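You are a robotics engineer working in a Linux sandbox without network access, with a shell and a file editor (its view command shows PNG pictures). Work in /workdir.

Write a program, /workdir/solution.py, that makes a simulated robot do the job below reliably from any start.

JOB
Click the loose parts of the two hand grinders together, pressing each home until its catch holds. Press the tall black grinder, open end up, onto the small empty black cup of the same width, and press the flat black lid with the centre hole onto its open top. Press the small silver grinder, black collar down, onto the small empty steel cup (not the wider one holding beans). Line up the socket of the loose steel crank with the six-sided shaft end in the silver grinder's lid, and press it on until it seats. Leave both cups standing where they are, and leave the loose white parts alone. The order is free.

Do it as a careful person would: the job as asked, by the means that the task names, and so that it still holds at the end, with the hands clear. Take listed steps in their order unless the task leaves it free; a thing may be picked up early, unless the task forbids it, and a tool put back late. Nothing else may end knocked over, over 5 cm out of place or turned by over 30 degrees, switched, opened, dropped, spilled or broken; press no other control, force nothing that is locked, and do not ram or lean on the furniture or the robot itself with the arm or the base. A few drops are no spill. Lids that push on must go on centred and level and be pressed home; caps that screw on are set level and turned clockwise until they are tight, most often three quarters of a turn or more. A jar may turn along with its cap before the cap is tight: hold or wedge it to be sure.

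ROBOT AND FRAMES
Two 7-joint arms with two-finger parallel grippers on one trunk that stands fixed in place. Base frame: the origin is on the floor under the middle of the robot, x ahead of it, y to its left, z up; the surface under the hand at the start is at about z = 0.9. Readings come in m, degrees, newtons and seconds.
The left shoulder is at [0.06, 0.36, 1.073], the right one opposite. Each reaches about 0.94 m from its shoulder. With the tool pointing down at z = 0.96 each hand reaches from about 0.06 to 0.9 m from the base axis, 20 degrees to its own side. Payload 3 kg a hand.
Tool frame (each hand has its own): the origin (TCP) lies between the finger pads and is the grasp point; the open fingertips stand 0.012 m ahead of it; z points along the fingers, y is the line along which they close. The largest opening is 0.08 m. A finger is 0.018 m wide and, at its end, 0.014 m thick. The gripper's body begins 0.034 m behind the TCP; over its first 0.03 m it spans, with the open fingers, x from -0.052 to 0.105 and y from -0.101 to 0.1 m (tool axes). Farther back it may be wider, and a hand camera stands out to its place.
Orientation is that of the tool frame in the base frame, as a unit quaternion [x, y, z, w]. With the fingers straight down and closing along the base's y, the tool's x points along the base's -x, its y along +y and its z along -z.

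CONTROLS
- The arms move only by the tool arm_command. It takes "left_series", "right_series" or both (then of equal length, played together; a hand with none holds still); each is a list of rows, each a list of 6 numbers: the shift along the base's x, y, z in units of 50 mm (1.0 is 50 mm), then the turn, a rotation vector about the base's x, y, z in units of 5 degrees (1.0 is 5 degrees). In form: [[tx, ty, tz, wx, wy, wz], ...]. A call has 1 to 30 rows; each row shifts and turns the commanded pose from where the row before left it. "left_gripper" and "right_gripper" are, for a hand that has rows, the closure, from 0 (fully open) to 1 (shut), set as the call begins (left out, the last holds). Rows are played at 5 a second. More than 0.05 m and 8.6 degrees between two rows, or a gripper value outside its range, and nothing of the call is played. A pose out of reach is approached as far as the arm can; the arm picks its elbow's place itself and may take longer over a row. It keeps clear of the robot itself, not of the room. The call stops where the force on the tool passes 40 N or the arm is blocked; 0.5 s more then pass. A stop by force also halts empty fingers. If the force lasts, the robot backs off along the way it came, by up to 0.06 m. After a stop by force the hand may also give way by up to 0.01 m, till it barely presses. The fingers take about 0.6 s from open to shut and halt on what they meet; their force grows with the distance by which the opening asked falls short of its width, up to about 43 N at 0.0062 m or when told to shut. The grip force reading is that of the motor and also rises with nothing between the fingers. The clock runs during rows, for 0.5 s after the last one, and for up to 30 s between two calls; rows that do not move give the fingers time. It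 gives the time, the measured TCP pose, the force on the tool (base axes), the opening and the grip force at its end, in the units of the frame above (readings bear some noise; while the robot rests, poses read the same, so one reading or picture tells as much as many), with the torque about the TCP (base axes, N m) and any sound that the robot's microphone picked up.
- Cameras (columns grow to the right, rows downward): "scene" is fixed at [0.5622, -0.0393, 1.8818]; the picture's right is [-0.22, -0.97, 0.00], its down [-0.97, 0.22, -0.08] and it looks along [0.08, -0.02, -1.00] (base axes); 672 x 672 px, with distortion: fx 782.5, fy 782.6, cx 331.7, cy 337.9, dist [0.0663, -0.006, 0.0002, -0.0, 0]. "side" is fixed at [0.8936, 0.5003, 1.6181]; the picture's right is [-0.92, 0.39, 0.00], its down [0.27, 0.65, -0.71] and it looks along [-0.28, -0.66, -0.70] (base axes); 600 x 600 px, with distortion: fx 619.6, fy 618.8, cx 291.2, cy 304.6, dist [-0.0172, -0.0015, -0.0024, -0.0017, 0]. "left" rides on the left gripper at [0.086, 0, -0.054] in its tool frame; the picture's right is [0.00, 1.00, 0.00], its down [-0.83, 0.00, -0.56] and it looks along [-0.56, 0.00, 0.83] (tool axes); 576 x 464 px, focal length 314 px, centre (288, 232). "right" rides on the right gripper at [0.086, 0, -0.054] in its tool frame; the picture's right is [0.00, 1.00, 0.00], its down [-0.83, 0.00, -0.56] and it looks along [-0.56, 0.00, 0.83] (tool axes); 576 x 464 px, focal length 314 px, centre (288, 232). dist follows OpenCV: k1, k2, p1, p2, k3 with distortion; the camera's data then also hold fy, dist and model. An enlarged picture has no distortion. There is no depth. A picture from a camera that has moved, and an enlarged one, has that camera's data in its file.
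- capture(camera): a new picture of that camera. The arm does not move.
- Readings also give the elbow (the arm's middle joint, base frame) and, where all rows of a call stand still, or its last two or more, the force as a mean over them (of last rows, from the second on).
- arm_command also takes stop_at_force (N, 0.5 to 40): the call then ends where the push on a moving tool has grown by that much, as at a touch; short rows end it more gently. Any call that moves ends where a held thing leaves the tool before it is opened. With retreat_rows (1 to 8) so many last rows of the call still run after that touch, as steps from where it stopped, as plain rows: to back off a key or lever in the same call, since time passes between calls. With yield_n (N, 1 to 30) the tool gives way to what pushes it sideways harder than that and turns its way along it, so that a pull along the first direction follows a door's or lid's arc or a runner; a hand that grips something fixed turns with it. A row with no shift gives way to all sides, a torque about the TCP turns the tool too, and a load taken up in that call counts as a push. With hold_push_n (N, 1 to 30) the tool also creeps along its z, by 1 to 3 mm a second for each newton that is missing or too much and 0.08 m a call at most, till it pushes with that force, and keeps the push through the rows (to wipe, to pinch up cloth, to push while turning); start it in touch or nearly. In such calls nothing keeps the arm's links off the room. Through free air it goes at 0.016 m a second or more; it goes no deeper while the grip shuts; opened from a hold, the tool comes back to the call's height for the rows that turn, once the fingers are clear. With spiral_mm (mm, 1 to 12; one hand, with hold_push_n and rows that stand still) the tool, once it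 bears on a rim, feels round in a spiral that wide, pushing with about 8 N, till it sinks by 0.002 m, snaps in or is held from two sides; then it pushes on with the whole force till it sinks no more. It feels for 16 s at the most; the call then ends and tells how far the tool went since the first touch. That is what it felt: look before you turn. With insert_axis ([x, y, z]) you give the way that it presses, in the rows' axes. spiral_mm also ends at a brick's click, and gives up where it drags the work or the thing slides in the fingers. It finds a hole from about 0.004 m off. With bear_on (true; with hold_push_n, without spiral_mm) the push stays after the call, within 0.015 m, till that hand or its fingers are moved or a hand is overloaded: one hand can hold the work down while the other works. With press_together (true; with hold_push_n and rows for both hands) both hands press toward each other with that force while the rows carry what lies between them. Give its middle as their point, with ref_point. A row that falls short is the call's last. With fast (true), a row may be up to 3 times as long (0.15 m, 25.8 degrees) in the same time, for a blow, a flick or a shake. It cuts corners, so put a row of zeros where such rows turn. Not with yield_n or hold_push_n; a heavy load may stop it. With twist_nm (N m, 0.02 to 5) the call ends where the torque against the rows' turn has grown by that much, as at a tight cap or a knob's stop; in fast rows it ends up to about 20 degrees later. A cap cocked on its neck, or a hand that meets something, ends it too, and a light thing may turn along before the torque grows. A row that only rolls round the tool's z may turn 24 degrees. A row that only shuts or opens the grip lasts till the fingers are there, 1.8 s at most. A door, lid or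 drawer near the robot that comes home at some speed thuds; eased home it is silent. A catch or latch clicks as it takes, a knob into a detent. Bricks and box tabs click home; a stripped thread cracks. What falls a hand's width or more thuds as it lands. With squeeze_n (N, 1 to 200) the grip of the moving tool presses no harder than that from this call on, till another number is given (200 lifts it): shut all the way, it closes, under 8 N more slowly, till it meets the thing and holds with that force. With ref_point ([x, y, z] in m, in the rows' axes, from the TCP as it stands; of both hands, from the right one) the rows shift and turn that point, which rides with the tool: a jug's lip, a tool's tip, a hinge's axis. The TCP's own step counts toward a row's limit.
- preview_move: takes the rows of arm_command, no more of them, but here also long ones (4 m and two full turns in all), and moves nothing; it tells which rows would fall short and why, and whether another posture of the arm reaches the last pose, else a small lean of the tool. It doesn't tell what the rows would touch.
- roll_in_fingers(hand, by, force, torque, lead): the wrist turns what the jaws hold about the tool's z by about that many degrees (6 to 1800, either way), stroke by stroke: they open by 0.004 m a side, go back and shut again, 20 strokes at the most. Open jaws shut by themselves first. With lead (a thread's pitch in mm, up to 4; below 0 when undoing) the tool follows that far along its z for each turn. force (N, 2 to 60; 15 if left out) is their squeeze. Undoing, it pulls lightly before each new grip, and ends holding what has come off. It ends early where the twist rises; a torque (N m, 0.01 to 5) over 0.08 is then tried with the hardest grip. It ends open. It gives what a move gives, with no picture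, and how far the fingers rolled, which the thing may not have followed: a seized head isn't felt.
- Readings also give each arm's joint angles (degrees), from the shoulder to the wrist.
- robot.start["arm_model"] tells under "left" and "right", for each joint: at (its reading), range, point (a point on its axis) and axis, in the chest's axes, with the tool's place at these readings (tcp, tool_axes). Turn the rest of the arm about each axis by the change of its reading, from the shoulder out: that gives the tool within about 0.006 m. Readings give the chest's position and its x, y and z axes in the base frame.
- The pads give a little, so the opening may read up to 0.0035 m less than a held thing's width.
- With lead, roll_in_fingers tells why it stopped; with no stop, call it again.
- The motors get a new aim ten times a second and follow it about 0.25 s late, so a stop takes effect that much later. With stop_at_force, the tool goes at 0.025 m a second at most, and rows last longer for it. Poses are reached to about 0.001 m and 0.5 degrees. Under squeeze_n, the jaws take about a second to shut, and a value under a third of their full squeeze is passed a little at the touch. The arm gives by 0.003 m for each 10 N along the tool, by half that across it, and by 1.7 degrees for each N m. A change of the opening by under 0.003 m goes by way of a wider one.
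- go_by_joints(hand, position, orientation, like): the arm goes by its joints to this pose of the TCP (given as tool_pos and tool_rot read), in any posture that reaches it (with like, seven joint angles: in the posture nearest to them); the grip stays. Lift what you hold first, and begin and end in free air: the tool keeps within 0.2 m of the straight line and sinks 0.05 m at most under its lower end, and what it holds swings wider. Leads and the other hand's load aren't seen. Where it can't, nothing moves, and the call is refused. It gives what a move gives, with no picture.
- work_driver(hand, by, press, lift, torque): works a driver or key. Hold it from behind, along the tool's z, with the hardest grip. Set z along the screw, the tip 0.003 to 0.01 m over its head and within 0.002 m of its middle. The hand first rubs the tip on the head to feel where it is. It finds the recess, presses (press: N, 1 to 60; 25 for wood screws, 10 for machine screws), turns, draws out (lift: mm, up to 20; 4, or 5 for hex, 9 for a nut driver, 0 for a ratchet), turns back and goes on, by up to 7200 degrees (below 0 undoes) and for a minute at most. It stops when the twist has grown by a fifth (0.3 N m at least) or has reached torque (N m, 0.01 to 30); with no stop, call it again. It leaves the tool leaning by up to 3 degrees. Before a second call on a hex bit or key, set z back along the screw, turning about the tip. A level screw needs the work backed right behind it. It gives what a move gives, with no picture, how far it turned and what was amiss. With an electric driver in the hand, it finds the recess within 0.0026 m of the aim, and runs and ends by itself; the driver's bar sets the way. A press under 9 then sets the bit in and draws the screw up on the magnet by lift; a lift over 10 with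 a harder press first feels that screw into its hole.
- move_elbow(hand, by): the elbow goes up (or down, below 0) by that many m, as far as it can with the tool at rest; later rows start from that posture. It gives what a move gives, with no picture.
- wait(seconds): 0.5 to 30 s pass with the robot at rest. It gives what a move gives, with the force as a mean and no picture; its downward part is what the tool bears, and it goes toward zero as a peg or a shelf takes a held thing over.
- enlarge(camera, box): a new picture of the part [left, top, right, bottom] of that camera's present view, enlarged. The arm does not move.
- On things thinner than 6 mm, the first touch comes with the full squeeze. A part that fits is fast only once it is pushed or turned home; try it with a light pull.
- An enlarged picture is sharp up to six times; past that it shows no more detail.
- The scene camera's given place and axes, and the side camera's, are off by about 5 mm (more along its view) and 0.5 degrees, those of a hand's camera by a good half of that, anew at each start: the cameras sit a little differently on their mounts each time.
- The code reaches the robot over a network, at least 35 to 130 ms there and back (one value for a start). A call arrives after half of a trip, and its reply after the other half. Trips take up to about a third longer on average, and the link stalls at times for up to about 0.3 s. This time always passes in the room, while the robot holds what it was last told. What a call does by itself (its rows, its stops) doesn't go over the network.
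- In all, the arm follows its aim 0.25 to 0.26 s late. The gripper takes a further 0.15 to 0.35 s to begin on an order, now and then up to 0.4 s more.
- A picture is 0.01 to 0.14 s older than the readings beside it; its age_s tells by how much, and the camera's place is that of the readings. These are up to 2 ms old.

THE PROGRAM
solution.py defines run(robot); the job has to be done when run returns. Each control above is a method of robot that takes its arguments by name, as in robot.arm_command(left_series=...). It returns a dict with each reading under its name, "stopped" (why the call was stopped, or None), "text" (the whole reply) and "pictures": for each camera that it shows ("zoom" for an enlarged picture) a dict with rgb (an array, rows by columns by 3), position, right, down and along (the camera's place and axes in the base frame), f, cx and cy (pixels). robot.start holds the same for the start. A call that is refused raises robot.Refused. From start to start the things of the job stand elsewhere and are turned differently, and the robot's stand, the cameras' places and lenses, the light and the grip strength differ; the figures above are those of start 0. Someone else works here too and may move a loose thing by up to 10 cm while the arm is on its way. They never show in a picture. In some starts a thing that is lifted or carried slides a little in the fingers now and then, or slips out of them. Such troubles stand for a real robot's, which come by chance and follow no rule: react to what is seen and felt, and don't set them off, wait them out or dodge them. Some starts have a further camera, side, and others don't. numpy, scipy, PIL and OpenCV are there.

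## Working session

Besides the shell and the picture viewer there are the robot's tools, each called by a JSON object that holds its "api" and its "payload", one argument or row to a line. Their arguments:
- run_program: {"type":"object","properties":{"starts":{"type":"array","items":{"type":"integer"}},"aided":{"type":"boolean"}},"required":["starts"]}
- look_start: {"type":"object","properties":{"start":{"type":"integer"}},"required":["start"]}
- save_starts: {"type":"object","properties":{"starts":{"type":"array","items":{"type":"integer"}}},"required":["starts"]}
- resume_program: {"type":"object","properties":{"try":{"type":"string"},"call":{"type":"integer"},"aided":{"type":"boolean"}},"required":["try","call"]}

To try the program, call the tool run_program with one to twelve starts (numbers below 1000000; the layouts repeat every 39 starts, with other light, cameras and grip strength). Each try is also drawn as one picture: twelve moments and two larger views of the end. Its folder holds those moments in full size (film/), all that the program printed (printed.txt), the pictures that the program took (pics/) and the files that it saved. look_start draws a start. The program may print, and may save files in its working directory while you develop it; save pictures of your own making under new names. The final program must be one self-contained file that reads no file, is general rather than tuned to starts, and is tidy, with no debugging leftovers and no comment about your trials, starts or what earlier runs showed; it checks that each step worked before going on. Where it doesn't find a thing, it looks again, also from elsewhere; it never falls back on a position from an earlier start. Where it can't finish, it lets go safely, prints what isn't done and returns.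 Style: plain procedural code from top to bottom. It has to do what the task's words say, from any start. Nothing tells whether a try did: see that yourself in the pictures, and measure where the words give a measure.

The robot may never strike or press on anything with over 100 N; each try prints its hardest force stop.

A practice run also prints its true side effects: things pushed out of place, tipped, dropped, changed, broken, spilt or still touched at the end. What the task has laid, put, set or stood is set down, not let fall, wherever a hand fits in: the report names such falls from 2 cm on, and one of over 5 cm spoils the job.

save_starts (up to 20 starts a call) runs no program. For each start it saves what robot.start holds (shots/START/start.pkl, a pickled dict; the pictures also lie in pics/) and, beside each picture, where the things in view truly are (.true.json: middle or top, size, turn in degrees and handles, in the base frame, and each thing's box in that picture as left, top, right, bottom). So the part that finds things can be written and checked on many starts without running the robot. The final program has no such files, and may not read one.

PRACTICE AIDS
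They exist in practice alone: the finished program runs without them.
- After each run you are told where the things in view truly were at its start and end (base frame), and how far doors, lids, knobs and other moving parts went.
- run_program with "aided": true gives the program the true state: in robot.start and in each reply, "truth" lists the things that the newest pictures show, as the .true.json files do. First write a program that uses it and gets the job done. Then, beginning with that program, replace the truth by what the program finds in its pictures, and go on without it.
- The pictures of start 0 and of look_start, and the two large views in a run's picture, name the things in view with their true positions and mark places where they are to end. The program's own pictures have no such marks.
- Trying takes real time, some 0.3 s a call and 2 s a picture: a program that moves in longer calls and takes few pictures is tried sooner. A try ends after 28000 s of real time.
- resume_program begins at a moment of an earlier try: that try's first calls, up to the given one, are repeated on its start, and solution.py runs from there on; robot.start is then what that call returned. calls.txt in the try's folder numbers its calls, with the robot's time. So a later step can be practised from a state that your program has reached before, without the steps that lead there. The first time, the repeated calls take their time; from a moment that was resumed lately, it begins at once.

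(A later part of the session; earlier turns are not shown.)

```bash
cd /workdir; cat src/d_work.py
```

```text
# ---------------------------------------------------------------- choosing a grip

def fingertip(lean, inset):
    """A point on the fingertips' end, in the tool frame, that nears their lowest edge as the tool leans."""
    return np.array([np.clip(lean * 0.0004, inset - FINGER_WIDTH / 2, FINGER_WIDTH / 2 - inset), 0, FINGERTIP])


def grips_of(name, aside):
    """The tool's poses in the part's frame from which the jaws hold it well and leave its joint free."""
    if "grinder" in name and is_fallen(name) and aside:
        return [(-depth * UP, attitude(0, lean)) for depth in (0.015, 0.045, 0.075) for lean in (75, 90, 105, 120)]
    if "grinder" in name:
        return [(-0.018 * UP, attitude(0, lean)) for lean in (range(45, 66, 5) if is_fallen(name) else range(0, 36, 5))]
    if is_fallen(name):
        return []
    target, leans = ([0, 0, -0.0068], range(-45, 16, 5)) if name == "lid" else ([0.002, 0, -0.0055], range(-25, 41, 5))
    return [(target - attitude(0, lean) @ fingertip(lean, 0.002), attitude(0, lean)) for lean in leans]


def lean_of(axes):
    return np.degrees(np.arctan2(-axes[2, 0], -axes[2, 2]))


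def tool_for(grip, place, axes):
    """The tool's pose at which a part in this grip has the given pose."""
    return place + axes @ grip[0], axes @ grip[1]


def grip_on(tool, place, axes):
    return (tool[0] - place) @ axes, axes.T @ tool[1]


def held_pose(hand):
    (place, axes), grip = tool_pose(hand), state["held"][hand]["grip"]
    return place - axes @ grip[1].T @ grip[0], axes @ grip[1].T


def load_of(name, grip):
    """Balls in the tool frame that cover a part in this grip."""
    return placed(balls_of(name), -grip[0] @ grip[1], grip[1].T)


def cheapest(hand, name, grip, poses, columns, load=None, wider=0):
    """Of the poses that the part may have, the one that suits the arm best: (cost, pose)."""
    best = (np.inf, None)
    for pose in poses:
        low, axes = tool_for(grip, *pose)
        high = low + 0.045 * UP
        if not in_reach(hand, high, axes) or not in_reach(hand, low, axes):
            continue
        room = min(clearance(hand, spot, axes, columns, WIDTH[name] + 0.02 + wider, load) for spot in (low, high))
        twist = abs(tool_angles(hand, low, axes)[0] - bearing(hand, low))
        cost = 3000 * max(0, 0.025 - room) + 0.03 * twist + 300 * max(0, stretch(hand, high, axes) - 0.66) + whim()
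        if room > 0.003 and cost < best[0]:
            best = (cost, pose)
    return best


ANY_TURN = np.array([turn("z", heading) for heading in range(0, 360, 12)])


def home_of(name):
    """Where the part's origin is once it is pressed home."""
    return state["things"][SEAT[name]]["place"] + RISE[name] * UP


def best_pick(hand, name, grip, wider=0):
    place, axes = state["things"][name]["place"], state["things"][name]["axes"]
    turns = [axes] if name == "crank" or abs(axes[2, 2]) < 0.5 else [heading @ axes for heading in ANY_TURN]
    return cheapest(hand, name, grip, [(place, axes) for axes in turns], obstacles(without=[name]), wider=wider)


def best_put(hand, name, grip):
    shaft = state["things"][SEAT[name]]["axes"]
    turns = [shaft @ turn("z", heading) for heading in range(0, 360, 60)] if name == "crank" else ANY_TURN
    return cheapest(hand, name, grip, [(home_of(name), axes) for axes in turns],
                    obstacles(without=[name, SEAT[name]]), load_of(name, grip))


def best_rest(hand, name, grip, spot, lying):
    """The best pose for the part on the table, its middle at the spot; a lying grinder gets its top to the arm."""
    rest, height = rests_of(name)[0] if lying or name == "crank" else (np.eye(3), HEIGHT[name])
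    poses = [(np.r_[spot - (axes @ middle_of(name))[:2], state["table"] + height], axes) for axes in ANY_TURN @ rest
             if not lying or axes[:2, 2] @ (SHOULDER[hand][:2] - spot) > 0.7 * np.linalg.norm(SHOULDER[hand][:2] - spot)]
    return cheapest(hand, name, grip, poses, obstacles(without=[name]), load_of(name, grip))


def plan(name, hands=HANDS, aside=None):
    """The hand, grip and poses with which the part is best brought to its seat, or to a spot aside."""
    plans = []
    for hand in hands:
        for grip in grips_of(name, aside is not None):
            cost, pick = best_pick(hand, name, grip)
            if pick is None:
                continue
            put_cost, put = (best_put(hand, name, grip) if aside is None
                             else best_rest(hand, name, grip, aside, is_fallen(name)))
            lean = lean_of(grip[1]) if aside is None else lean_of(pick[1] @ grip[1])
            if put is not None:
                plans.append({"name": name, "hand": hand, "grip": grip, "pick": pick, "put": put, "aside": aside,
                              "cost": cost + put_cost + 0.4 * abs(lean)})
    return min(plans, key=lambda one: one["cost"], default=None)


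def cost_after(choice):
    """What the choice and the cheapest way to finish after it cost together."""
    name, things, loose = choice["name"], state["things"], state["loose"]
    state["things"] = {**things, name: dict(zip(("place", "axes"), choice["put"]))}
    state["loose"] = loose - {name} if choice["aside"] is None else loose
    early_crank = 20 * (name == "crank" and bool(state["loose"]))
    cost = choice["cost"] + early_crank + best_choice()[0]
    state["things"], state["loose"] = things, loose
    return cost


def open_jobs():
    """The loose parts whose places, and whose seats' places, are known."""
    return [name for name in sorted(state["loose"]) if name in state["things"] and SEAT[name] in state["things"]]


def best_choice():
    """The cost of the cheapest order for the loose parts, and the plan for the first of them."""
    choices = [plan(name) for name in open_jobs() if SEAT[name] not in state["loose"]]
    costs = [(cost_after(choice), choice) for choice in choices if choice]
    return min(costs, key=lambda one: one[0], default=(1000 * len(open_jobs()), None))


def free_places(name, near):
    """Spots on the table with room round them for the part; the best first."""
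    spots = level_grid(*AREA, state["table"], 0.02).reshape(-1, 3)
    room = np.minimum(gaps_to(obstacles(without=[name]), np.c_[spots, np.zeros(len(spots))]), from_edge(spots) - 0.03)
    reach = np.min([np.linalg.norm(spots - shoulder, axis=1) for shoulder in SHOULDER.values()], 0)
    worth = np.minimum(room, 0.12) - 0.1 * np.linalg.norm((spots - near)[:, :2], axis=1) - np.maximum(reach - 0.75, 0)
    places = []
    for spot in spots[np.argsort(-worth)[:200], :2]:
        if all(np.linalg.norm(spot - place) > 0.08 for place in places):
            places.append(spot)
    return places


def next_choice():
    """The plan for the next move: a part to its seat or, where it would be hemmed in, to a free place."""
    costs = [best_choice()]
    if costs[0][0] > 150:
        choices = [plan(name, aside=spot) for name in open_jobs()
                   for spot in free_places(name, state["things"][name]["place"])[:2]]
        costs += [(cost_after(choice) + 50, choice) for choice in choices if choice]
    cost, choice = min(costs, key=lambda one: one[0])
    if not choice:
        raise RuntimeError("no loose part can be reached")
    print("PLAN", choice["name"], choice["hand"], round(lean_of(choice["grip"][1])), round(choice["cost"]), round(cost), choice["aside"])  #DBG
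    return choice


# ---------------------------------------------------------------- taking a part

def has_moved(robot, hand, name):
    """Whether a new picture shows the thing off its known place, or does not show it."""
    thing = state["things"][name]

    def outline(eye):
        if name in state["loose"]:
            return edges_of(name, eye)
        return np.vstack([top_edges(name), wall_edges(RADIUS, -0.012, 0, eye)])

    view = close_up_of(robot, hand, outline, thing["place"], thing["axes"], 0.012)
    place, axes, score, stay = fit_outline([view], outline, thing["place"], thing["axes"],
                                           [0.012, 0.012, 0, 0, 0, 6 * (name == "crank" or is_fallen(name))])
    print("   again", name, view["id"], ((place - thing["place"]) * 1000).round(2), round(angle_between(axes, thing["axes"]), 1), round(score, 2), round(stay, 2))  #DBG
    shift = np.linalg.norm(place - thing["place"])
    return score < 0.2 or (shift > (0.003 if name in state["loose"] else 0.0013) and stay < 0.6 * score)


def measure_seat(robot, hand, name, heading):
    views = measure_top(robot, hand, SEAT[name], heading)
    if name == "crank":
        measure_shaft(views)


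def grasp(robot, hand, name, grip, axes, aside=None):
    """Close the jaws on the part below them, which is turned as the axes say, and lift it."""
    thing = state["things"][name]
    place, tool_axes = tool_for(grip, thing["place"], axes)
    if lower(robot, hand, tool_pose(hand)[0][2] - place[2] - 0.003, 6, step=0.005):
        raise RuntimeError(f"the fingers met something on their way to the {name}")
    settle(robot, hand, place, tool_axes)
    set_jaws(robot, hand, 0)
    if abs(opening_of(hand) - WIDTH[name]) > 0.003:
        set_jaws(robot, hand, WIDTH[name] + 0.02)
        raise RuntimeError(f"the jaws did not close on the {name}")
    place, tool_axes = grip_on(tool_pose(hand), thing["place"], axes)
    grip = place * [1, 0, 1], attitude(0, lean_of(tool_axes))
    held = {"name": name, "grip": grip, "balls": load_of(name, grip), "aside": aside, "lying": is_fallen(name),
            "width": WIDTH[name], "skew": (np.zeros(3), np.eye(3)), "seat checked": False}
    state["held"][hand] = held
    del state["things"][name]
    place, axes, _, _ = fit_held(robot, hand, [0.0006 if name == "crank" else 0.001, 0.0003, 0.001, 0.2, 0.7, 0.2])
    held["skew"] = grip_on((place, axes), *held_pose(hand))
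    lift(robot, hand, 0.03)
    check_load(hand)


def take(robot, choice):
    """Go over the part, see that it is still there, and take it up as planned."""
    name, hand = choice["name"], choice["hand"]
    place, axes = tool_for(choice["grip"], *choice["pick"])
    travel(robot, hand, place + 0.045 * UP, axes)
    set_jaws(robot, hand, WIDTH[name] + 0.02)
    if has_moved(robot, hand, name):
        raise RuntimeError(f"the {name} has moved")
    grasp(robot, hand, name, choice["grip"], choice["pick"][1], choice["aside"])


def fetch(robot, choice):
    """Measure a part and its seat, and take the part up."""
    name, hand = choice["name"], choice["hand"]
    park(robot, HANDS[hand == "left"])
    set_jaws(robot, hand, 0.08)
    calibrate(robot, hand)
    heading = tool_angles(hand, *tool_for(choice["grip"], *choice["pick"]))[0]
    if choice["aside"] is None:
        measure_seat(robot, hand, name, heading)
    if name != "crank" and not is_fallen(name):
        measure_top(robot, hand, name, heading)
    elif not measure_lying(robot, hand, name, [choice["pick"]], heading):
        raise doubt(name, "is not where it was seen")
    choice = plan(name, [hand], choice["aside"])
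    if not choice:
        raise RuntimeError(f"no grip on the {name} is in reach")
    take(robot, choice)


def fit_held(robot, hand, spread):
    """Fit the held part's outline, skewed as the camera saw it when it was taken, to a new picture."""
    held = state["held"][hand]
    (place, axes), (skew_place, skew_axes) = held_pose(hand), held["skew"]

    def outline(eye):
        edges = edges_of(held["name"], eye)
        if held["name"] == "crank":   # the pads cover the sides of its head
            edges = edges[(np.abs(edges[:, 0, 1]) < 0.0058) | (edges[:, 0, 0] > 0.016)]
        return edges @ skew_axes.T + [skew_place, np.zeros(3)]

    view = close_up_of(robot, hand, outline, place, axes, min(spread[2], 0.02) + 0.002)
    fit = fit_outline([view], outline, place, axes, spread, axes)
    slide = fit[0] - TIP[held["name"]] * fit[1][:, 2] - place + TIP[held["name"]] * axes[:, 2]  #DBG
    print("   grip", held["name"], view["id"], "tip", (slide @ axes * 1000).round(2), "turn", Rotation.from_matrix(axes.T @ fit[1]).as_rotvec(degrees=True).round(1), round(fit[2], 2), round(fit[3], 2), true_grip(hand))  #DBG
    return fit


def check_grip(robot, hand):
    """See how the part sits in the fingers and take note; say whether it has slid by much.

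    A part slides up or down and swings about the pads, but hardly shifts across them.
    """
    held, before = state["held"][hand], held_pose(hand)
    spread = [0.007, 0.0003, 0.035, 0.2, 25, 0.2] if "grinder" in held["name"] else [0.0006, 0.0003, 0.006, 0.2, 15, 0.2]
    place, axes, score, stay = fit_held(robot, hand, spread)
    held["sure"] = score > 0.35
    if stay > 0.88 * score or not held["sure"]:
        return False
    print("SLID")  #DBG
    held["grip"] = grip_on(tool_pose(hand), place, axes)
    held["balls"] = load_of(held["name"], held["grip"])
    return np.linalg.norm(place - before[0]) > 0.003 or angle_between(axes, before[1]) > 3


# ---------------------------------------------------------------- making a joint

def bring(robot, hand):
    """Carry the part over its seat and check both once more; return how the part is to be turned."""
    held = state["held"][hand]
    name = held["name"]
    for _ in range(4):
        _, pose = best_put(hand, name, held["grip"])
        if pose is None:
            break
        place, axes = tool_for(held["grip"], *pose)
        ahead = np.cross(axes[:, 1], UP) * (0.0005 * max(0, -lean_of(axes)) - 0.0025 * max(0, lean_of(axes) - 35))
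        carry(robot, hand, place + ahead + (TIP[name] - RISE[name] + 0.03) * UP, axes)
        slid = check_grip(robot, hand)
        if not held["sure"] or ("grinder" in name and held["grip"][0][2] > 0.003):
            break
        if slid:
            continue
        if held["seat checked"] or not has_moved(robot, hand, SEAT[name]):
            held["seat checked"] = False
            return pose[1]
        measure_seat(robot, hand, name, tool_angles(hand, place, axes)[0])
        held["seat checked"] = True
    put_down(robot, hand)
    raise RuntimeError(f"the {name} cannot be brought to its seat in this grip")


def tip_offset(hand):
    """Where the held part's leading end is against its place at home."""
    name, (place, axes) = state["held"][hand]["name"], held_pose(hand)
    return place - TIP[name] * (axes[:, 2] - UP) - home_of(name)


def feel_in(robot, hand, axes, clicks, misses):
    """Sink the part into its seat and say whether it went in.

    Each landing on the rim makes that spot an unlikely place for the opening, and the
    next try goes where the opening is then most likely to be.
    """
    held = state["held"][hand]
    name, grip = held["name"], held["grip"]
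    way = TIP[name] - RISE[name]
    tip = (-TIP[name] * UP - grip[0]) @ grip[1]
    spots = level_grid([-0.003, -0.003], [0.00305, 0.00305], 0, 0.0001)
    above = way + 0.004
    for _ in range(5):
        odds = (1 + (spots ** 2).sum(2) / 0.0007 ** 2) ** -2
        for miss in misses:
            odds *= 1 - 0.85 * np.exp(-(np.linalg.norm((spots - miss)[..., :2], axis=2) / 0.0006) ** 4)
        aim = spots.reshape(-1, 3)[ndimage.gaussian_filter(odds, 4).argmax()]
        settle(robot, hand, *tool_for(grip, home_of(name) + aim + above * UP, axes), point=tip)
        if not creep(robot, hand, above + 0.006):
            raise RuntimeError(f"the {name} found no seat under it")
        landing = tip_offset(hand)
        print("FEEL", name, (aim * 1000).round(1), (landing * 1000).round(1))  #DBG
        if state["clicks"] > clicks or landing[2] < 0.6 * way:
            return True
        misses.append(landing)
        above = max(landing[2], way - 0.001) + 0.0025
        lift(robot, hand, 0.003)
    return False


def press(robot, hand, clicks, forces, way):
    """Press straight down, harder each time, till more than so many clicks have been heard."""
    for force in forces:
        lower(robot, hand, way + 0.0006 * force, force)
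        print("PRESS", force, (tool_pose(hand)[0] * 1000).round(1), state["clicks"] - clicks)  #DBG
        if state["clicks"] > clicks:
            return True
    return False


def release(robot, hand):
    """Open the jaws, note where the part stays, and rise clear of it."""
    name, (place, axes) = state["held"][hand]["name"], held_pose(hand)
    state["things"][name] = {"place": place, "axes": axes if name == "crank" or axes[2, 2] < 0.5 else np.eye(3)}
    state["held"][hand] = None
    set_jaws(robot, hand, WIDTH[name] + 0.02)
    lift(robot, hand, 0.04 if "grinder" in name else 0.02)


def put_down(robot, hand):
    """Set the held part down on a free place of the table."""
    held = state["held"][hand]
    name = held["name"]
    for spot in [held["aside"]] * (held["aside"] is not None) + free_places(name, tool_pose(hand)[0]):
        _, pose = best_rest(hand, name, held["grip"], spot, held["lying"])
        if pose is not None:
            break
    else:
        raise RuntimeError(f"there is no free place for the {name}")
    for _ in range(3):
        carry(robot, hand, *tool_for(held["grip"], pose[0] + 0.03 * UP, pose[1]))
        if not check_grip(robot, hand):
            break
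    creep(robot, hand, 0.06)
    release(robot, hand)


def press_with_fingertips(robot, hand, name, clicks):
    """Push a part that is already in its seat the rest of the way, with shut fingers on its middle."""
    axes = state["aim"][hand][1]
    place = state["things"][name]["place"] - axes @ fingertip(lean_of(axes), 0)
    set_jaws(robot, hand, 0)
    settle(robot, hand, place + 0.006 * UP, axes)
    home = press(robot, hand, clicks, (12, 20, 30), 0.012)
    print("HOME", name, ((tool_pose(hand)[0] + axes @ fingertip(lean_of(axes), 0) - home_of(name)) * 1000).round(1), home)  #DBG
    lift(robot, hand, 0.03)
    return home


def press_home(robot, hand, axes, clicks):
    """Press the part that has entered its seat and let it go; if it does not click, hold it again."""
    name, grip = state["held"][hand]["name"], state["held"][hand]["grip"]
    clicked = press(robot, hand, clicks, (12, 20, 30) if "grinder" in name else (8,), 0.008)
    print("LEFT", name, (tip_offset(hand) * 1000).round(1))  #DBG
    if not clicked and ("grinder" in name or tip_offset(hand)[2] > 0.5 * (TIP[name] - RISE[name])):
        return False
    release(robot, hand)
    if "grinder" in name or press_with_fingertips(robot, hand, name, clicks):
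        return True
    set_jaws(robot, hand, WIDTH[name] + 0.02)
    grasp(robot, hand, name, grip, axes)
    return False


def fit_in(robot, hand):
    """Bring the held part to its seat and press it in till its catch clicks."""
    name, misses = state["held"][hand]["name"], []
    for _ in range(5):
        axes, clicks = bring(robot, hand), state["clicks"]
        if feel_in(robot, hand, axes, clicks, misses) and press_home(robot, hand, axes, clicks):
            state["things"][name]["place"][2] = home_of(name)[2]
            state["loose"].remove(name)
            print("DONE", name)  #DBG
            return
        lift(robot, hand, 0.025)
    put_down(robot, hand)
    raise RuntimeError(f"the {name} did not go home")


# ---------------------------------------------------------------- righting a fallen crank or lid

def righting_plan(name):
    """The hand, the tool's pose to pinch a fallen crank's knob or an upturned lid, and its pose with that upright."""
    place, axes = state["things"][name]["place"], state["things"][name]["axes"]
    pinch = place + axes @ (KNOB + 0.004 * UP if name == "crank" else np.zeros(3))
    heading = np.degrees(np.arctan2(axes[1, 2], axes[0, 2])) if name == "crank" else 0
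    upright = (KNOB, attitude(180, 30 - CRANK_PITCH)) if name == "crank" else (0.004 * UP, attitude(0, 30))
    plans = []
    for hand in HANDS:
        picks = []
        for lean in range(-45, 1, 5):
            tool_axes = attitude(heading, lean)
            low = np.r_[pinch[:2], state["table"] + 0.001 - tool_axes[2] @ fingertip(2 * lean, 0)]
            grip = grip_on((low + (name == "lid") * np.array([0.006, 0, 0]) * np.sin(np.radians(-lean)), tool_axes),
                           place, axes)
            cost, pose = best_pick(hand, name, grip, 0.012 * (name == "crank"))
            if pose is not None:
                picks.append((cost + 2 * lean, tool_for(grip, *pose)))
        for spot in free_places(name, place)[:4] if picks else []:
            cost, pose = best_rest(hand, name, upright, spot, False)
            if pose is not None:
                pick_cost, pick = min(picks, key=lambda one: one[0])
                plans.append((pick_cost + cost + 50 * np.linalg.norm(spot - place[:2]), hand, pick, tool_for(upright, *pose)))
    return min(plans, key=lambda one: one[0], default=[None])[1:]


def set_upright(robot, name):
    """Pinch the part lightly, tip it up and drag it down over the table, so that it swings round between the pads."""
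    found = righting_plan(name)
    if not found:
        return
    hand, pick, (place, axes) = found
    park(robot, HANDS[hand == "left"])
    travel(robot, hand, pick[0] + 0.045 * UP, pick[1])
    width = KNOB_SIZE[0] if name == "crank" else WIDTH[name]
    set_jaws(robot, hand, width + 0.016)
    if has_moved(robot, hand, name) or lower(robot, hand, 0.045, 6, step=0.005):
        raise RuntimeError(f"the {name} is not as it was seen")
    set_jaws(robot, hand, 0, squeeze=12)
    del state["things"][name]
    hanging, start = (0.125, 0.12) if name == "crank" else (0.045, 0.05)
    back = np.cross(UP, axes[:, 1])
    lift(robot, hand, hanging - 0.015)
    state["held"][hand] = {"name": name, "balls": np.array([[0, 0, 0, hanging - 0.028]]), "width": width - 0.008}
    try:
        travel(robot, hand, np.r_[(place - start * back)[:2], state["table"] + hanging], axes)
        for _ in range(20):
            if tool_pose(hand)[0][2] < place[2] + 0.003:
                break
            play(robot, hand, [np.r_[0.0016 * back, 0, 0, 0]] * 5, hold_push_n=4, insert_axis=[0, 0, -1])
    finally:
        state["held"][hand] = None
        set_jaws(robot, hand, width + 0.016)
    raise RuntimeError(f"the {name} has been turned over and has to be found again")
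```

```bash
cd /workdir; cat src/e_run.py src/dbg.py src/x_drop.py; cat lg.sh res.py ed.py dv.py; ls runs
```

```text
# ---------------------------------------------------------------- the job

def begin(robot):
    shape = level_grid(*AREA, 0, COARSE).shape[:2]
    state.update(reply=robot.start, lens=robot.start["pictures"], clicks=0, table=0.9, tables=[], things={},
                 loose=set(SEAT), held=dict.fromkeys(HANDS), mount={hand: np.zeros(6) for hand in HANDS},
                 calibrated=set(), clutter=np.zeros(shape, bool), doubts=[], unreached=[], setbacks=0,
                 random=np.random.default_rng(0))
    state["aim"] = {hand: tool_pose(hand) for hand in HANDS}
    map_room(np.zeros(shape))


def holding_hand():
    return next((hand for hand in HANDS if state["held"][hand]), None)


def work(robot):
    """Find the things and join them; raises at the first step that does not work."""
    hand = holding_hand()
    if hand and follow_seat(robot, hand) and state["held"][hand]["aside"] is None:
        measure_seat(robot, hand, state["held"][hand]["name"], tool_angles(hand, *tool_pose(hand))[0])
        fit_in(robot, hand)
    elif hand:
        put_down(robot, hand)
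    survey(robot)
    for name in open_jobs():
        if "grinder" not in name and is_fallen(name):
            set_upright(robot, name)
    for _ in range(8):
        if not state["loose"]:
            return
        choice = next_choice()
        fetch(robot, choice)
        (fit_in if choice["aside"] is None else put_down)(robot, choice["hand"])
    raise RuntimeError("the parts were only moved about")


def finish(robot):
    """Let go of what is still held, bring both hands clear, and tell what is not done."""
    for hand in HANDS:
        try:
            if state["held"][hand]:
                put_down(robot, hand)
        except (RuntimeError, robot.Refused) as trouble:
            print(trouble)
        if state["held"][hand]:
            lower(robot, hand, tool_pose(hand)[0][2] - state["table"], 4, step=0.005)
            release(robot, hand)
        try:
            rise(robot, hand)
            park(robot, hand)
        except (RuntimeError, robot.Refused) as trouble:
            print(trouble)
    for name in sorted(state["loose"]):
        print(f"not done: the {name} is not on the {SEAT[name]}")


def run(robot):
    begin(robot)
    while state["loose"] and state["setbacks"] < 20:
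        try:
            work(robot)
        except (RuntimeError, robot.Refused) as trouble:
            print("ERR", trouble)
            state["setbacks"] += 1
    finish(robot)
    capture(robot, "scene"); print("END", state["loose"], state["setbacks"], state["clicks"], " " * 3000)  #DBG
import pickle, os  #DBG
np.set_printoptions(precision=4, suppress=True, linewidth=200)  #DBG
def trace(hand, r, options):  #DBG
    extra = [l[:150] for l in r['text'].split('\n') if not l.startswith(('time_s', 'left_', 'right_', 'chest', 'stopped')) and 'joints allow' not in l]  #DBG
    print(f"{r['time_s']:.1f}", hand[0], *r[hand + '_tool_pos'], tool_angles(hand, *tool_pose(hand)).round(1), 'F', *r[hand + '_contact_force'], 'T', *r[hand + '_torque'], 'g', r[hand + '_finger_gap'], 'e', ((tool_pose(hand)[0] - state['aim'][hand][0]) * 1000).round(1), options or '', (r['stopped'] or '')[:330], extra or '')  #DBG
def keep(view):  #DBG
    state['n'] = state.get('n', 0) + 1  #DBG
    view['id'] = state['n']  #DBG
    d = dict(view, truth=state['truth'], mount={k: v.copy() for k, v in state['mount'].items()}, table=state['table'], time=state['reply']['time_s'], held=pickle.loads(pickle.dumps(state['held'])), things=pickle.loads(pickle.dumps(state['things'])), gap=view['hand'] and opening_of(view['hand']))  #DBG
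    d['rest'] = {k: state[k] for k in ('loose', 'clutter', 'outline', 'tables', 'calibrated', 'doubts', 'setbacks', 'unreached') if k in state}  #DBG
    d['rest']['heights'] = (state['room'] < 0).sum(0).astype(np.uint8)  #DBG
    d['rgb'] = cv2.imencode('.png', view['rgb'])[1]  #DBG
    pickle.dump(d, open(f"view_{state['n']:03d}.pkl", 'wb'))  #DBG
TN={'black grinder':'tall coffee grinder','silver grinder':'small coffee grinder','lid':'tall grinder lid','crank':'small grinder crank handle'}  #DBG
def true_grip(hand):  #DBG
    p, A = held_pose(hand)  #DBG
    return [('TRUE', ((np.array(t['centre']) - p) @ A * 1000).round(1), t.get('yaw'), t.get('tilt')) for t in state['truth'] or [] if t['name'] == TN[state['held'][hand]['name']]]  #DBG
def show(robot, hand, name):  #DBG
    for t in state['truth'] or []:  #DBG
        if t['name'] == TN[name]: print('   TRUE', name, state['n'], t['centre'], t.get('yaw'), t.get('tilt'))  #DBG
old_begin=begin
def begin(robot):
    old_begin(robot)
    state['lens']={h:robot.capture(camera=h)['pictures'][h] for h in HANDS}
    for k in ('scene','side'):
        try: state['lens'][k]=robot.capture(camera=k)['pictures'][k]
        except robot.Refused: pass
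    state['clutter']=min(pickle.load(open('/workdir/clutters.pkl','rb')),key=lambda c:np.linalg.norm(c[0]-state['lens']['scene']['position']))[1]
# the non-motion lines of a run's print-out
grep -v '^[0-9.]* [lr] ' runs/$1/printed.txt | grep -v '^$' | grep -v '^   rim\|^SURVEY' | sed 's/array//; s/  */ /g; s/ grinder//; s/\[ /[/g' | cut -c1-${2:-150}
# python3 res.py RUN VIEW [extra.py]: prints the call to resume at, and builds a solution that restores the state of that view
import sys,pickle,re,subprocess
run,vid=sys.argv[1],int(sys.argv[2])
f=f'/workdir/runs/{run}/view_{vid:03d}.pkl'; d=pickle.load(open(f,'rb'))
calls=[l.split() for l in open(f'/workdir/runs/{run}/calls.txt') if l[0].isdigit()]
c=[x for x in calls if x[3]=='arm_command' and float(x[1])<=d['time']+0.051][-1]
print('resume',run,'call',c[:4])
subprocess.run('sh build.sh',shell=True)
s=open('solution.py').read()+f'''
old_begin=begin
def begin(robot):
    old_begin(robot)
    d=pickle.load(open({f!r},'rb'))
    state.update(mount=d['mount'],table=d['table'],things=d['things'],held=d['held'],n=300)
    state.update(d['rest'])
    map_room(d['rest']['heights']*COARSE)
    state['lens']={{h:robot.capture(camera=h)['pictures'][h] for h in HANDS}}
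    for k in ('scene','side'):
        try: state['lens'][k]=robot.capture(camera=k)['pictures'][k]
        except robot.Refused: pass
'''
if len(sys.argv)>3: s+=open(sys.argv[3]).read()
open('solution.py','w').write(s)
import re
def sub(path,old,new,count=1):
    s=open(path).read()
    assert old in s,(path,old[:60])
    open(path,'w').write(s.replace(old,new,count))
def redef(path,name,new):
    s=open(path).read()
    start=re.search(r'^def '+name+r'\(',s,re.M).start()
    end=re.search(r'\n\n\n(?=\S)|\Z',s[start:]).start()+start
    if new.strip(): s=s[:start]+new.strip('\n')+(s[end:] if end<len(s) else '\n')
    else: s=s[:start]+s[end:].lstrip('\n')
    open(path,'w').write(s)
A,B,C,D,E=['/workdir/src/'+n+'.py' for n in ('a_base','b_see','c_find','d_work','e_run')]
# loads the current sources into this namespace for offline work
import sys, glob, pickle, json, os
for _f in ('a_base','b_see','c_find','d_work'):
    if os.path.exists(f'/workdir/src/{_f}.py'): exec(''.join(l for l in open(f'/workdir/src/{_f}.py') if '#DBG' not in l or 'state["found"]' in l or (os.environ.get('V') and ('print' in l or 'slide =' in l))))
np.set_printoptions(precision=4,suppress=True,linewidth=200)
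from mont import mont
def rundir(run): return f'/workdir/runs/{run}' if os.path.isdir(f'/workdir/runs/{run}') else glob.glob(f'/workdir/runs/{run}*')[0]
def getv(run,i=None):
    f=run if i is None else f'{rundir(run)}/view_{i:03d}.pkl'
    d=pickle.load(open(f,'rb')); d['rgb']=cv2.imdecode(d['rgb'],1)
    state.update(mount=d['mount'],table=d['table'],things=d['things'],held=d['held'])
    return with_maps(d)
def tru(d,name):
    for t in d['truth'] or []:
        if t['name']==name: return t
def oview(d,O,U,V,ur,vr,s=12,tick=5):
    u=np.arange(ur[0]*s,ur[1]*s)/s/1000; v=np.arange(vr[1]*s,vr[0]*s,-1)/s/1000
    P=np.array(O)+u[None,:,None]*np.array(U)+v[:,None,None]*np.array(V)
    uv=project(d,P).astype(np.float32)
    im=cv2.remap(d['rgb'][:,:,::-1].copy(),uv[...,0],uv[...,1],cv2.INTER_CUBIC)
    for a in range(ur[0],ur[1]):
        if a%tick==0:
            cv2.putText(im,str(a),((a-ur[0])*s-8,12),0,.4,(255,0,0))
            for b in range(vr[0],vr[1]):
                if b%tick==0: cv2.circle(im,((a-ur[0])*s,(vr[1]-b)*s),1,(0,0,255),-1)
    for b in range(vr[0],vr[1]):
        if b%tick==0: cv2.putText(im,str(b),(0,(vr[1]-b)*s+4),0,.4,(255,0,0))
    return im
def draw(d,pts=(),pix=(),k=1):
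    im=cv2.resize(d['rgb'][:,:,::-1].copy(),None,fx=k,fy=k,interpolation=cv2.INTER_CUBIC)
    for q,c in [(project(d,p),(255,0,255)) for p in pts]+[(p,(0,255,0)) for p in pix]:
        for u in np.reshape(q,(-1,2)):
            if np.isfinite(u).all() and np.abs(u).max()<1e4: cv2.circle(im,tuple(((u+.5)*k*16-8).astype(int).tolist()),16,c,-1,cv2.LINE_AA,4)
    cv2.putText(im,str(d.get('id')),(5,25),0,.8,(255,255,0),2)
    return im
002_start0
003_start0
004_start0
005_start1
006_start0
007_start0
008_start0
009_start0
010_start1
010_start11
010_start14
010_start2
011_start14
012_start14
013_start14
014_start14
015_start14
016_start14
017_start0
018_start14
018_start2
019_start0
019_start1
019_start2
019_start3
019_start4
019_start6
019_start7
019_start8
020_start0
020_start3
020_start5
020_start9
021_start1
021_start11
021_start12
021_start14
021_start16
021_start2
021_start4
021_start7
022_start11
023_start0
024_start1
024_start2
024_start3
024_start4
024_start5
024_start6
024_start7
024_start8
025_start7
026_start5
```

```bash
cd /workdir; sh lg.sh 026_start5 130 | head -150
```

```text
 found black cup [0.806 0.28 0.952] 0.44 0.12
 found steel cup [0.81 -0.276 0.952] 0.42 0.49
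 found lid [0.754 0.37 0.913] 0.5 0.64
 found silver [0.4 -0.72 1.006] 0.0 1.21
 found black [0.4 -0.72 1.022] 0.0 1.22
 cal right steel cup [810.02 -277.93 951.74 23.4 0.51 1.33 0.82 1.09 0.57 -0.9 ] 0.257
 lying black 18 [651.83 -39.47 923.26] (np.float64(-138.2), [-1.0, 0.0, 0.0]) 0.68 [0.67 0.66 0.65 0.35 0.35 0.27 0.21]
 lying silver 20 [799.27 -86.9 923.68] (np.float64(58.0), [-1.0, 0.0, 0.0]) 0.56 [0.54 0.54 0.53 0.33 0.33 0.32 0.13]
 lying crank 22 [599.75 -120.38 915.57] (np.float64(90.3), [-0.2, 0.0, 1.0]) 0.63 [0.62 0.61 0.61 0.3 0.3 0.27 0.26]
PLAN silver right 90 7 1141 [0.66 -0.24]
 lying silver 24 [799.61 -86.8 923.24] (np.float64(57.9), [-1.0, 0.0, 0.0]) 0.51 [0.49 0.48 0.48]
 again silver 26 [-0.52 -0.54 0. ] 0.1 0.54 0.36
 grip silver 27 tip [-0.14 -0.14 -0.89] turn [0. 0.1 -0. ] 0.2 0.13 []
 grip silver 28 tip [3.7 0.08 6.03] turn [0. -5. -0.1] 0.26 0.18 []
PLAN silver right 55 29 1086 None
 top steel cup [810.13 -278. 951.91 23.37] 0.08
 lying silver 31 [610.86 -255.78 923.48] (np.float64(-167.8), [-1.0, -0.0, -0.0]) 0.51 [0.49 0.49 0.26]
 again silver 33 [-0.12 0.26 0. ] 0.1 0.59 0.56
 grip silver 34 tip [-0.17 -0.31 0. ] turn [-0.2 0.5 0. ] 0.4 0.32 []
ERR the silver slipped out of the fingers
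 found black cup [0.806 0.278 0.952] 0.45 0.12
 found steel cup [0.81 -0.278 0.952] 0.37 0.5
 found lid [0.754 0.368 0.913] 0.5 0.65
 found silver [0.4 -0.72 1.006] 0.0 1.22
 found black [0.4 -0.72 1.022] 0.0 1.23
 lying black 45 [651.66 -39.34 923.28] (np.float64(-138.4), [-1.0, 0.0, 0.0]) 0.65 [0.65 0.64 0.63 0.34 0.34 0.25 0.13]
 lying silver 47 [624.77 -247.12 924.01] (np.float64(-178.1), [-1.0, 0.0, 0.0]) 0.65 [0.57 0.57 0.56 0.35 0.34 0.24 0.2 ]
 lying crank 49 [600.03 -120.49 915.15] (np.float64(90.4), [-0.2, 0.0, 1.0]) 0.64 [0.64 0.63 0.63 0.31 0.31 0.28 0.25]
PLAN silver right 55 28 1085 None
 top steel cup [810.15 -277.86 952.12 23.33] 0.17
 lying silver 53 [624.82 -247.33 923.02] (np.float64(-177.7), [-1.0, 0.0, 0.0]) 0.5 [0.49 0.49 0.22]
 again silver 55 [0.52 0.29 0. ] 0.0 0.52 0.48
 grip silver 56 tip [-1.52 0.15 -0.21] turn [0.1 1.1 0.1] 0.43 0.38 []
 grip silver 57 tip [1.03 0.02 0.11] turn [0.1 -0.4 0.1] 0.46 0.34 []
SLID
 again steel cup 58 [-1.86 -0.42 0. ] 0.0 0.16 0.05
ERR no viewpoint is in reach
 found steel cup [0.4 -0.72 0.952] 0.0 0.0
 grip silver 62 tip [-0.63 -0. 0.14] turn [0. 0.6 0.1] 0.38 0.37 []
 found black cup [0.804 0.278 0.952] 0.45 0.11
 found steel cup [0.81 -0.278 0.952] 0.35 0.5
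 found lid [0.754 0.37 0.913] 0.5 0.65
 found silver [0.4 -0.72 1.006] 0.0 1.22
 found black [0.4 -0.72 1.023] 0.0 1.22
 lying black 73 [651.95 -39.43 923.18] (np.float64(-138.3), [-1.0, 0.0, 0.0]) 0.66 [0.63 0.62 0.62 0.35 0.35 0.25 0.07]
 lying silver 75 [648.98 -237.79 923.52] (np.float64(168.1), [-1.0, 0.0, 0.0]) 0.63 [0.63 0.62 0.61 0.29 0.29 0.22 0.2 ]
 lying crank 77 [599.93 -120.39 915.27] (np.float64(90.4), [-0.2, 0.0, 1.0]) 0.64 [0.64 0.63 0.63 0.31 0.3 0.26 0.26]
PLAN silver right 55 29 152 None
 top steel cup [809.96 -277.81 951.73 23.39] 0.084
 lying silver 81 [649.02 -237.51 923.52] (np.float64(168.0), [-1.0, 0.0, 0.0]) 0.52 [0.52 0.52 0.26]
 again silver 83 [0.08 -0.02 0. ] 0.0 0.57 0.56
 grip silver 84 tip [0.58 -0.09 -0.33] turn [-0. -0.1 -0. ] 0.43 0.4 []
 grip silver 85 tip [-0.28 -0.01 -0.05] turn [0. 0.5 -0. ] 0.49 0.43 []
 again steel cup 86 [-1.06 -0.41 0. ] 0.0 0.17 0.11
ERR no viewpoint is in reach
 found steel cup [0.4 -0.72 0.952] 0.0 0.0
 grip silver 90 tip [0.33 -0. 0.06] turn [-0. 0.2 0. ] 0.45 0.32 []
SLID
 found black cup [0.806 0.278 0.952] 0.45 0.11
 found steel cup [0.81 -0.278 0.952] 0.38 0.5
 found lid [0.754 0.37 0.913] 0.5 0.65
 found silver [0.4 -0.72 1.006] 0.0 1.22
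 found black [0.4 -0.72 1.022] 0.0 1.22
 lying black 101 [651.7 -39.36 923.31] (np.float64(-138.3), [-1.0, 0.0, 0.0]) 0.65 [0.65 0.64 0.64 0.4 0.4 0.25 0.12]
 lying silver 103 [652.47 -222.44 923.54] (np.float64(155.9), [-1.0, 0.0, 0.0]) 0.61 [0.59 0.58 0.47 0.3 0.29 0.25 0.14]
 lying crank 105 [599.87 -120.47 915.11] (np.float64(90.3), [-0.2, 0.0, 1.0]) 0.64 [0.64 0.63 0.63 0.31 0.31 0.28 0.26]
PLAN silver right 55 30 1091 None
 top steel cup [810.14 -278. 951.82 23.37] 0.095
 lying silver 109 [652.29 -222.22 923.54] (np.float64(155.8), [-1.0, 0.0, 0.0]) 0.49 [0.49 0.48 0.48]
 again silver 111 [-0.14 -0.15 0. ] 0.1 0.54 0.53
 grip silver 112 tip [-0.14 -0.11 -0.54] turn [0. 0.6 0.1] 0.43 0.34 []
 grip silver 113 tip [0.25 0.02 0.2 ] turn [0. 0.2 0. ] 0.46 0.41 []
 again steel cup 114 [-1.12 -1.93 0. ] 0.0 0.11 0.04
ERR no viewpoint is in reach
 found steel cup [0.4 -0.72 0.952] 0.0 0.0
 grip silver 118 tip [0.79 0.2 0.3 ] turn [0.1 -0.1 0. ] 0.42 0.34 []
SLID
 found black cup [0.806 0.28 0.952] 0.44 0.12
 found steel cup [0.81 -0.278 0.952] 0.37 0.49
 found lid [0.754 0.368 0.913] 0.51 0.67
 found silver [0.4 -0.72 1.006] 0.0 1.21
 found black [0.4 -0.72 1.022] 0.0 1.22
 lying black 129 [651.83 -39.34 923.23] (np.float64(-138.3), [-1.0, 0.0, 0.0]) 0.66 [0.65 0.64 0.64 0.34 0.34 0.26 0.08]
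 lying silver 131 [654.94 -198.34 923.71] (np.float64(155.7), [-1.0, 0.0, 0.0]) 0.58 [0.56 0.55 0.5 0.29 0.29 0.22 0.18]
 lying crank 133 [599.79 -120.42 915.4 ] (np.float64(90.2), [-0.2, 0.0, 1.0]) 0.64 [0.62 0.61 0.61 0.34 0.34 0.34 0.33]
PLAN silver right 55 28 1087 None
 top steel cup [810.13 -277.96 952.35 23.28] 0.137
 lying silver 137 [655.16 -198.21 923.32] (np.float64(155.5), [-1.0, 0.0, 0.0]) 0.57 [0.55 0.54 0.54]
 again silver 139 [-0.25 -0.05 0. ] 0.2 0.57 0.48
 grip silver 140 tip [-0.25 -0.14 -0.24] turn [-0. 0.6 -0. ] 0.5 0.38 []
 grip silver 141 tip [0.44 0.04 0.1 ] turn [0.1 -0.2 0. ] 0.49 0.46 []
 again steel cup 142 [-1.1 -0.75 0. ] 0.0 0.25 0.12
ERR no viewpoint is in reach
 found steel cup [0.4 -0.72 0.952] 0.0 0.0
 grip silver 146 tip [0.03 0.07 0.22] turn [0. 0.4 0. ] 0.44 0.38 []
SLID
 found black cup [0.806 0.278 0.952] 0.45 0.12
 found steel cup [0.812 -0.278 0.952] 0.37 0.5
 found lid [0.754 0.37 0.913] 0.51 0.65
 found silver [0.4 -0.72 1.006] 0.0 1.21
 found black [0.4 -0.72 1.022] 0.0 1.22
 lying black 157 [651.79 -39.51 922.99] (np.float64(-138.3), [-1.0, 0.0, 0.0]) 0.65 [0.62 0.61 0.6 0.34 0.33 0.25 0.12]
 lying silver 159 [654.05 -199.94 923.25] (np.float64(155.5), [-1.0, 0.0, 0.0]) 0.61 [0.59 0.58 0.58 0.28 0.27 0.27 0.13]
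 lying crank 161 [599.79 -120.41 915.13] (np.float64(90.4), [-0.2, 0.0, 1.0]) 0.61 [0.61 0.6 0.6 0.32 0.32 0.28 0.28]
PLAN silver right 55 32 1094 None
 top steel cup [810.13 -277.94 952.35 23.31] 0.067
 lying silver 165 [653.96 -200.16 923.25] (np.float64(155.6), [-1.0, 0.0, 0.0]) 0.51 [0.51 0.5 0.5 ]
 again silver 167 [0.06 -0.1 0. ] 0.2 0.54 0.51
 grip silver 168 tip [0.22 0.21 -0.07] turn [0.2 0.2 0.1] 0.43 0.33 []
ERR the silver slipped out of the fingers
 found black cup [0.806 0.28 0.952] 0.44 0.12
 found steel cup [0.81 -0.278 0.952] 0.37 0.5
 found lid [0.754 0.37 0.913] 0.5 0.64
 found silver [0.4 -0.72 1.006] 0.0 1.22
 found black [0.4 -0.72 1.023] 0.0 1.23
 lying black 179 [651.99 -39.35 923.07] (np.float64(-138.3), [-1.0, 0.0, 0.0]) 0.67 [0.62 0.61 0.61 0.36 0.36 0.24 0.23]
 lying silver 181 [648.99 -199.32 923.43] (np.float64(156.8), [-1.0, 0.0, 0.0]) 0.62 [0.61 0.61 0.6 0.31 0.31 0.24 0.15]
 lying crank 183 [599.63 -120.5 915.39] (np.float64(90.2), [-0.2, 0.0, 1.0]) 0.69 [0.69 0.68 0.68 0.34 0.33 0.33 0.3 ]
PLAN silver right 55 30 1091 None
 top steel cup [810.08 -277.93 952.1 23.33] 0.083
 lying silver 187 [648.76 -199.34 923.85] (np.float64(156.9), [-1.0, 0.0, 0.0]) 0.6 [0.53 0.53 0.53]
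 again silver 189 [0.12 -0.07 0. ] 0.2 0.55 0.52
 grip silver 190 tip [0.32 -0.21 -0.63] turn [-0.1 0.3 0.2] 0.46 0.28 []
ERR the silver slipped out of the fingers
 found black cup [0.806 0.278 0.952] 0.45 0.11
 found steel cup [0.81 -0.278 0.952] 0.37 0.5
 found lid [0.754 0.37 0.913] 0.49 0.65
 found silver [0.4 -0.72 1.006] 0.0 1.22
 found black [0.4 -0.72 1.023] 0.0 1.23
 lying black 201 [651.85 -39.41 923.11] (np.float64(-138.3), [-1.0, 0.0, 0.0]) 0.67 [0.59 0.58 0.58 0.32 0.32 0.31 0.23]
 lying silver 203 [632.14 -195.13 923.25] (np.float64(158.2), [-1.0, 0.0, 0.0]) 0.58 [0.55 0.55 0.28 0.28 0.28 0.24 0.15]
 lying crank 205 [599.71 -120.23 915.56] (np.float64(90.3), [-0.2, 0.0, 1.0]) 0.61 [0.61 0.6 0.6 0.32 0.32 0.27 0.27]
PLAN silver right 60 31 1096 None
 top steel cup [809.99 -277.96 951.86 23.35] 0.149
 lying silver 209 [632.16 -195.34 922.96] (np.float64(158.4), [-1.0, 0.0, 0.0]) 0.5 [0.49 0.48 0.48]
 again silver 211 [0.04 -0.3 0. ] 0.2 0.52 0.42
 grip silver 212 tip [0. -0. -0.] turn [0. 0. 0.] 0.44 0.44 []
 grip silver 213 tip [-0.34 0.26 0.04] turn [0.2 0.5 0. ] 0.48 0.45 []
 again steel cup 214 [-1.68 0.15 0. ] 0.0 0.23 0.08
ERR no viewpoint is in reach
 found steel cup [0.4 -0.72 0.952] 0.0 0.0
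 grip silver 218 tip [0.21 0.01 0.15] turn [0. 0.3 0. ] 0.45 0.38 []
SLID
 found black cup [0.806 0.28 0.952] 0.45 0.13
 found steel cup [0.81 -0.278 0.952] 0.37 0.5
 found lid [0.754 0.37 0.913] 0.51 0.64
 found silver [0.4 -0.72 1.006] 0.0 1.22
 found black [0.4 -0.72 1.023] 0.0 1.23
 lying black 229 [651.98 -39.59 923.02] (np.float64(-138.1), [-1.0, 0.0, 0.0]) 0.66 [0.61 0.6 0.6 0.36 0.35 0.26 0.12]
 lying silver 231 [654.1 -199.04 924. ] (np.float64(156.1), [-1.0, 0.0, 0.0]) 0.59 [0.55 0.54 0.54 0.29 0.29 0.28 0.13]
```

```bash
cd /workdir; for i in 1 2 3 4 5 7; do echo == $i; sh lg.sh 024_start$i 110 | grep 'ERR\|PLAN\|DONE\|END\|SLID'; done; ls runs/024_start3 | head -20
```

```text
== 1
PLAN black left 30 13 62 None
SLID
SLID
SLID
ERR the black slipped out of the fingers
PLAN silver right 5 3 28 None
DONE silver
PLAN crank right 0 3 23 None
ERR the crank slipped out of the fingers
PLAN crank right -5 6 26 None
ERR the crank slipped out of the fingers
ERR no viewpoint is in reach
ERR no loose part can be reached
ERR no loose part can be reached
ERR the crank has been turned over and has to be found again
PLAN crank right 5 9 29 None
ERR the crank slipped out of the fingers
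END {'crank', 'black', 'lid'} 8 1 
== 2
PLAN silver right 30 13 84 None
DONE silver
PLAN black left 35 21 71 None
ERR the black cup is not where it was seen
PLAN black left 35 22 74 None
ERR the black slipped out of the fingers
PLAN crank right 30 17 37 None
ERR the crank slipped out of the fingers
ERR the crank has been turned over and has to be found again
PLAN crank left -20 43 167 [0.7 -0.14]
PLAN crank right -25 43 63 None
SLID
SLID
ERR the crank cannot be brought to its seat in this grip
PLAN crank right 35 23 43 None
ERR the crank slipped out of the fingers
PLAN crank right 35 20 40 None
ERR the crank slipped out of the fingers
PLAN crank right 35 20 40 None
SLID
SLID
SLID
ERR the crank cannot be brought to its seat in this grip
END {'black', 'crank', 'lid'} 8 1 
== 3
PLAN black left 15 7 25 None
DONE black
PLAN lid left -20 15 18 None
DONE lid
PLAN silver right 0 0 2 None
DONE silver
PLAN crank right 0 2 2 None
SLID
ERR the crank did not go home
PLAN crank right 0 2 2 None
ERR the crank slipped out of the fingers
PLAN crank right 0 2 2 None
SLID
SLID
SLID
ERR the crank did not go home
PLAN crank right 0 6 6 None
SLID
SLID
SLID
ERR the crank did not go home
PLAN crank right 0 4 4 None
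SLID
SLID
SLID
ERR the crank slipped out of the fingers
PLAN crank right 0 4 4 None
DONE crank
END set() 5 4 
== 4
PLAN lid left -30 73 164 [0.66 0.1 ]
ERR the black cup is not where it was seen
PLAN black left 15 7 99 None
ERR the left hand did not reach its place
PLAN black left 15 8 106 None
ERR the left hand did not reach its place
PLAN black left 15 7 88 None
ERR the left hand did not reach its place
PLAN black left 15 9 82 None
ERR the left hand did not reach its place
PLAN silver right 35 15 87 None
DONE silver
PLAN black left 15 10 72 None
ERR the left hand did not reach its place
PLAN black left 15 9 95 None
ERR the left hand did not reach its place
PLAN black left 15 11 58 None
ERR the left hand did not reach its place
END {'crank', 'lid', 'black'} 8 1 
== 5
PLAN black left 15 7 52 None
DONE black
PLAN lid left -35 32 44 None
SLID
DONE lid
PLAN silver right 10 4 12 None
DONE silver
PLAN crank right 15 8 8 None
SLID
SLID
SLID
ERR the crank did not go home
PLAN crank right 15 8 8 None
SLID
SLID
ERR the crank did not go home
PLAN crank right 10 9 9 None
ERR the crank slipped out of the fingers
ERR the crank has been turned over and has to be found again
PLAN crank right 15 14 14 None
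SLID
SLID
SLID
ERR the crank did not go home
PLAN crank right 15 10 10 None
ERR the crank slipped out of the fingers
PLAN crank right 15 10 10 None
SLID
SLID
ERR the crank did not go home
PLAN crank right 15 8 8 None
SLID
SLID
SLID
SLID
SLID
ERR the crank did not go home
END {'crank'} 8 3 
== 7
PLAN black left 30 12 33 None
DONE black
PLAN silver right 5 2 21 None
DONE silver
PLAN lid left -20 14 18 None
SLID
DONE lid
PLAN crank right -5 4 4 None
ERR the crank slipped out of the fingers
PLAN crank right -15 10 10 None
ERR the crank slipped out of the fingers
PLAN crank right -15 13 13 None
ERR the crank slipped out of the fingers
PLAN crank right -25 66 66 None
DONE crank
END set() 3 5 
calls.txt
film
film.png
pics
printed.txt
solution.py
view_001.pkl
view_002.pkl
view_003.pkl
view_004.pkl
view_005.pkl
view_006.pkl
view_007.pkl
view_008.pkl
view_009.pkl
view_010.pkl
view_011.pkl
view_012.pkl
view_013.pkl
view_014.pkl
```

```bash
cd /workdir; ls runs/026_start5/film; grep -n 'ERR\|PLAN' runs/026_start5/printed.txt | sed -n 14,44p | cut -c1-100; grep -n -i 'snap\|click\|thud\|heard\|sound' runs/026_start5/printed.txt | sed 's/{.*}//' | cut -c1-330 | head -20
```

```text
00_0s.png
01_106s.png
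02_284s.png
03_710s.png
04_1145s.png
05_1627s.png
06_2338s.png
07_2808s.png
08_3273s.png
09_3734s.png
10_4289s.png
11_4844s.png
459:PLAN silver grinder right 55 30 1091 None
479:ERR the silver grinder slipped out of the fingers
508:PLAN silver grinder right 60 31 1096 None
535:ERR no viewpoint is in reach
580:PLAN silver grinder right 55 29 1091 None
601:ERR the silver grinder slipped out of the fingers
630:PLAN silver grinder right 65 85 1147 None
650:ERR the silver grinder slipped out of the fingers
679:PLAN silver grinder right 90 65 1219 [ 0.76 -0.14]
708:PLAN silver grinder right 65 43 1105 None
718:ERR the silver grinder is not where it was seen
747:PLAN silver grinder right 65 43 1105 None
770:ERR the silver grinder slipped out of the fingers
799:PLAN silver grinder right 90 14 1159 [ 0.68 -0.32]
822:PLAN silver grinder right 60 32 1095 None
832:ERR the silver grinder is not where it was seen
862:PLAN silver grinder right 55 31 1095 None
886:ERR no viewpoint is in reach
935:PLAN silver grinder right 60 31 1093 None
945:ERR the silver grinder is not where it was seen
974:PLAN silver grinder right 55 30 1091 None
1035:ERR no viewpoint is in reach
1081:PLAN lid left -25 83 232 [0.66 0.22]
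1122:PLAN silver grinder right 65 31 104 None
1133:ERR the silver grinder is not where it was seen
1162:PLAN silver grinder right 55 29 102 None
1172:ERR the silver grinder is not where it was seen
1202:PLAN silver grinder right 55 30 99 None
1221:ERR the silver grinder slipped out of the fingers
1250:PLAN silver grinder right 65 36 105 None
1260:ERR the silver grinder is not where it was seen
597:2325.4 r 0.6708 -0.2068 0.923 [155.9  -0.1  34.9] F -0.7 0.0 0.4 T -0.01 -0.03 0.01 g 0.0466 e [ 0.1 -0.1 -0.4]   ['heard: pop']
649:2544.2 r 0.7251 -0.2789 1.09 [ 38.6   0.3 -48.7] F -0.2 0.5 -0.1 T -0.04 0.03 -0.05 g 0.0 e [-11.1  14.9   0.1]  stopped in row 28 (right hand): the held thing left the tool; the commanded pose is now the measured one ['heard: thud']
769:3018.3 r 0.6879 -0.3067 1.1518 [105.   -0.3 -10.6] F -0.8 0.8 1.0 T -0.08 -0.04 0.0 g 0.0002 e [37.4  0.1 60.6]  stopped in row 20 (right hand): the held thing left the tool; the commanded pose is now the measured one ['heard: thud']
1220:4661.2 r 0.7318 -0.2638 1.0435 [ 80.   -0.2 -10.6] F -0.4 -0.4 -0.6 T 0.03 -0.06 -0.02 g 0.0 e [-26.4  -3.7 -18.8]  stopped in row 18 (right hand): the held thing left the tool; the commanded pose is now the measured one ['heard: thud']
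```

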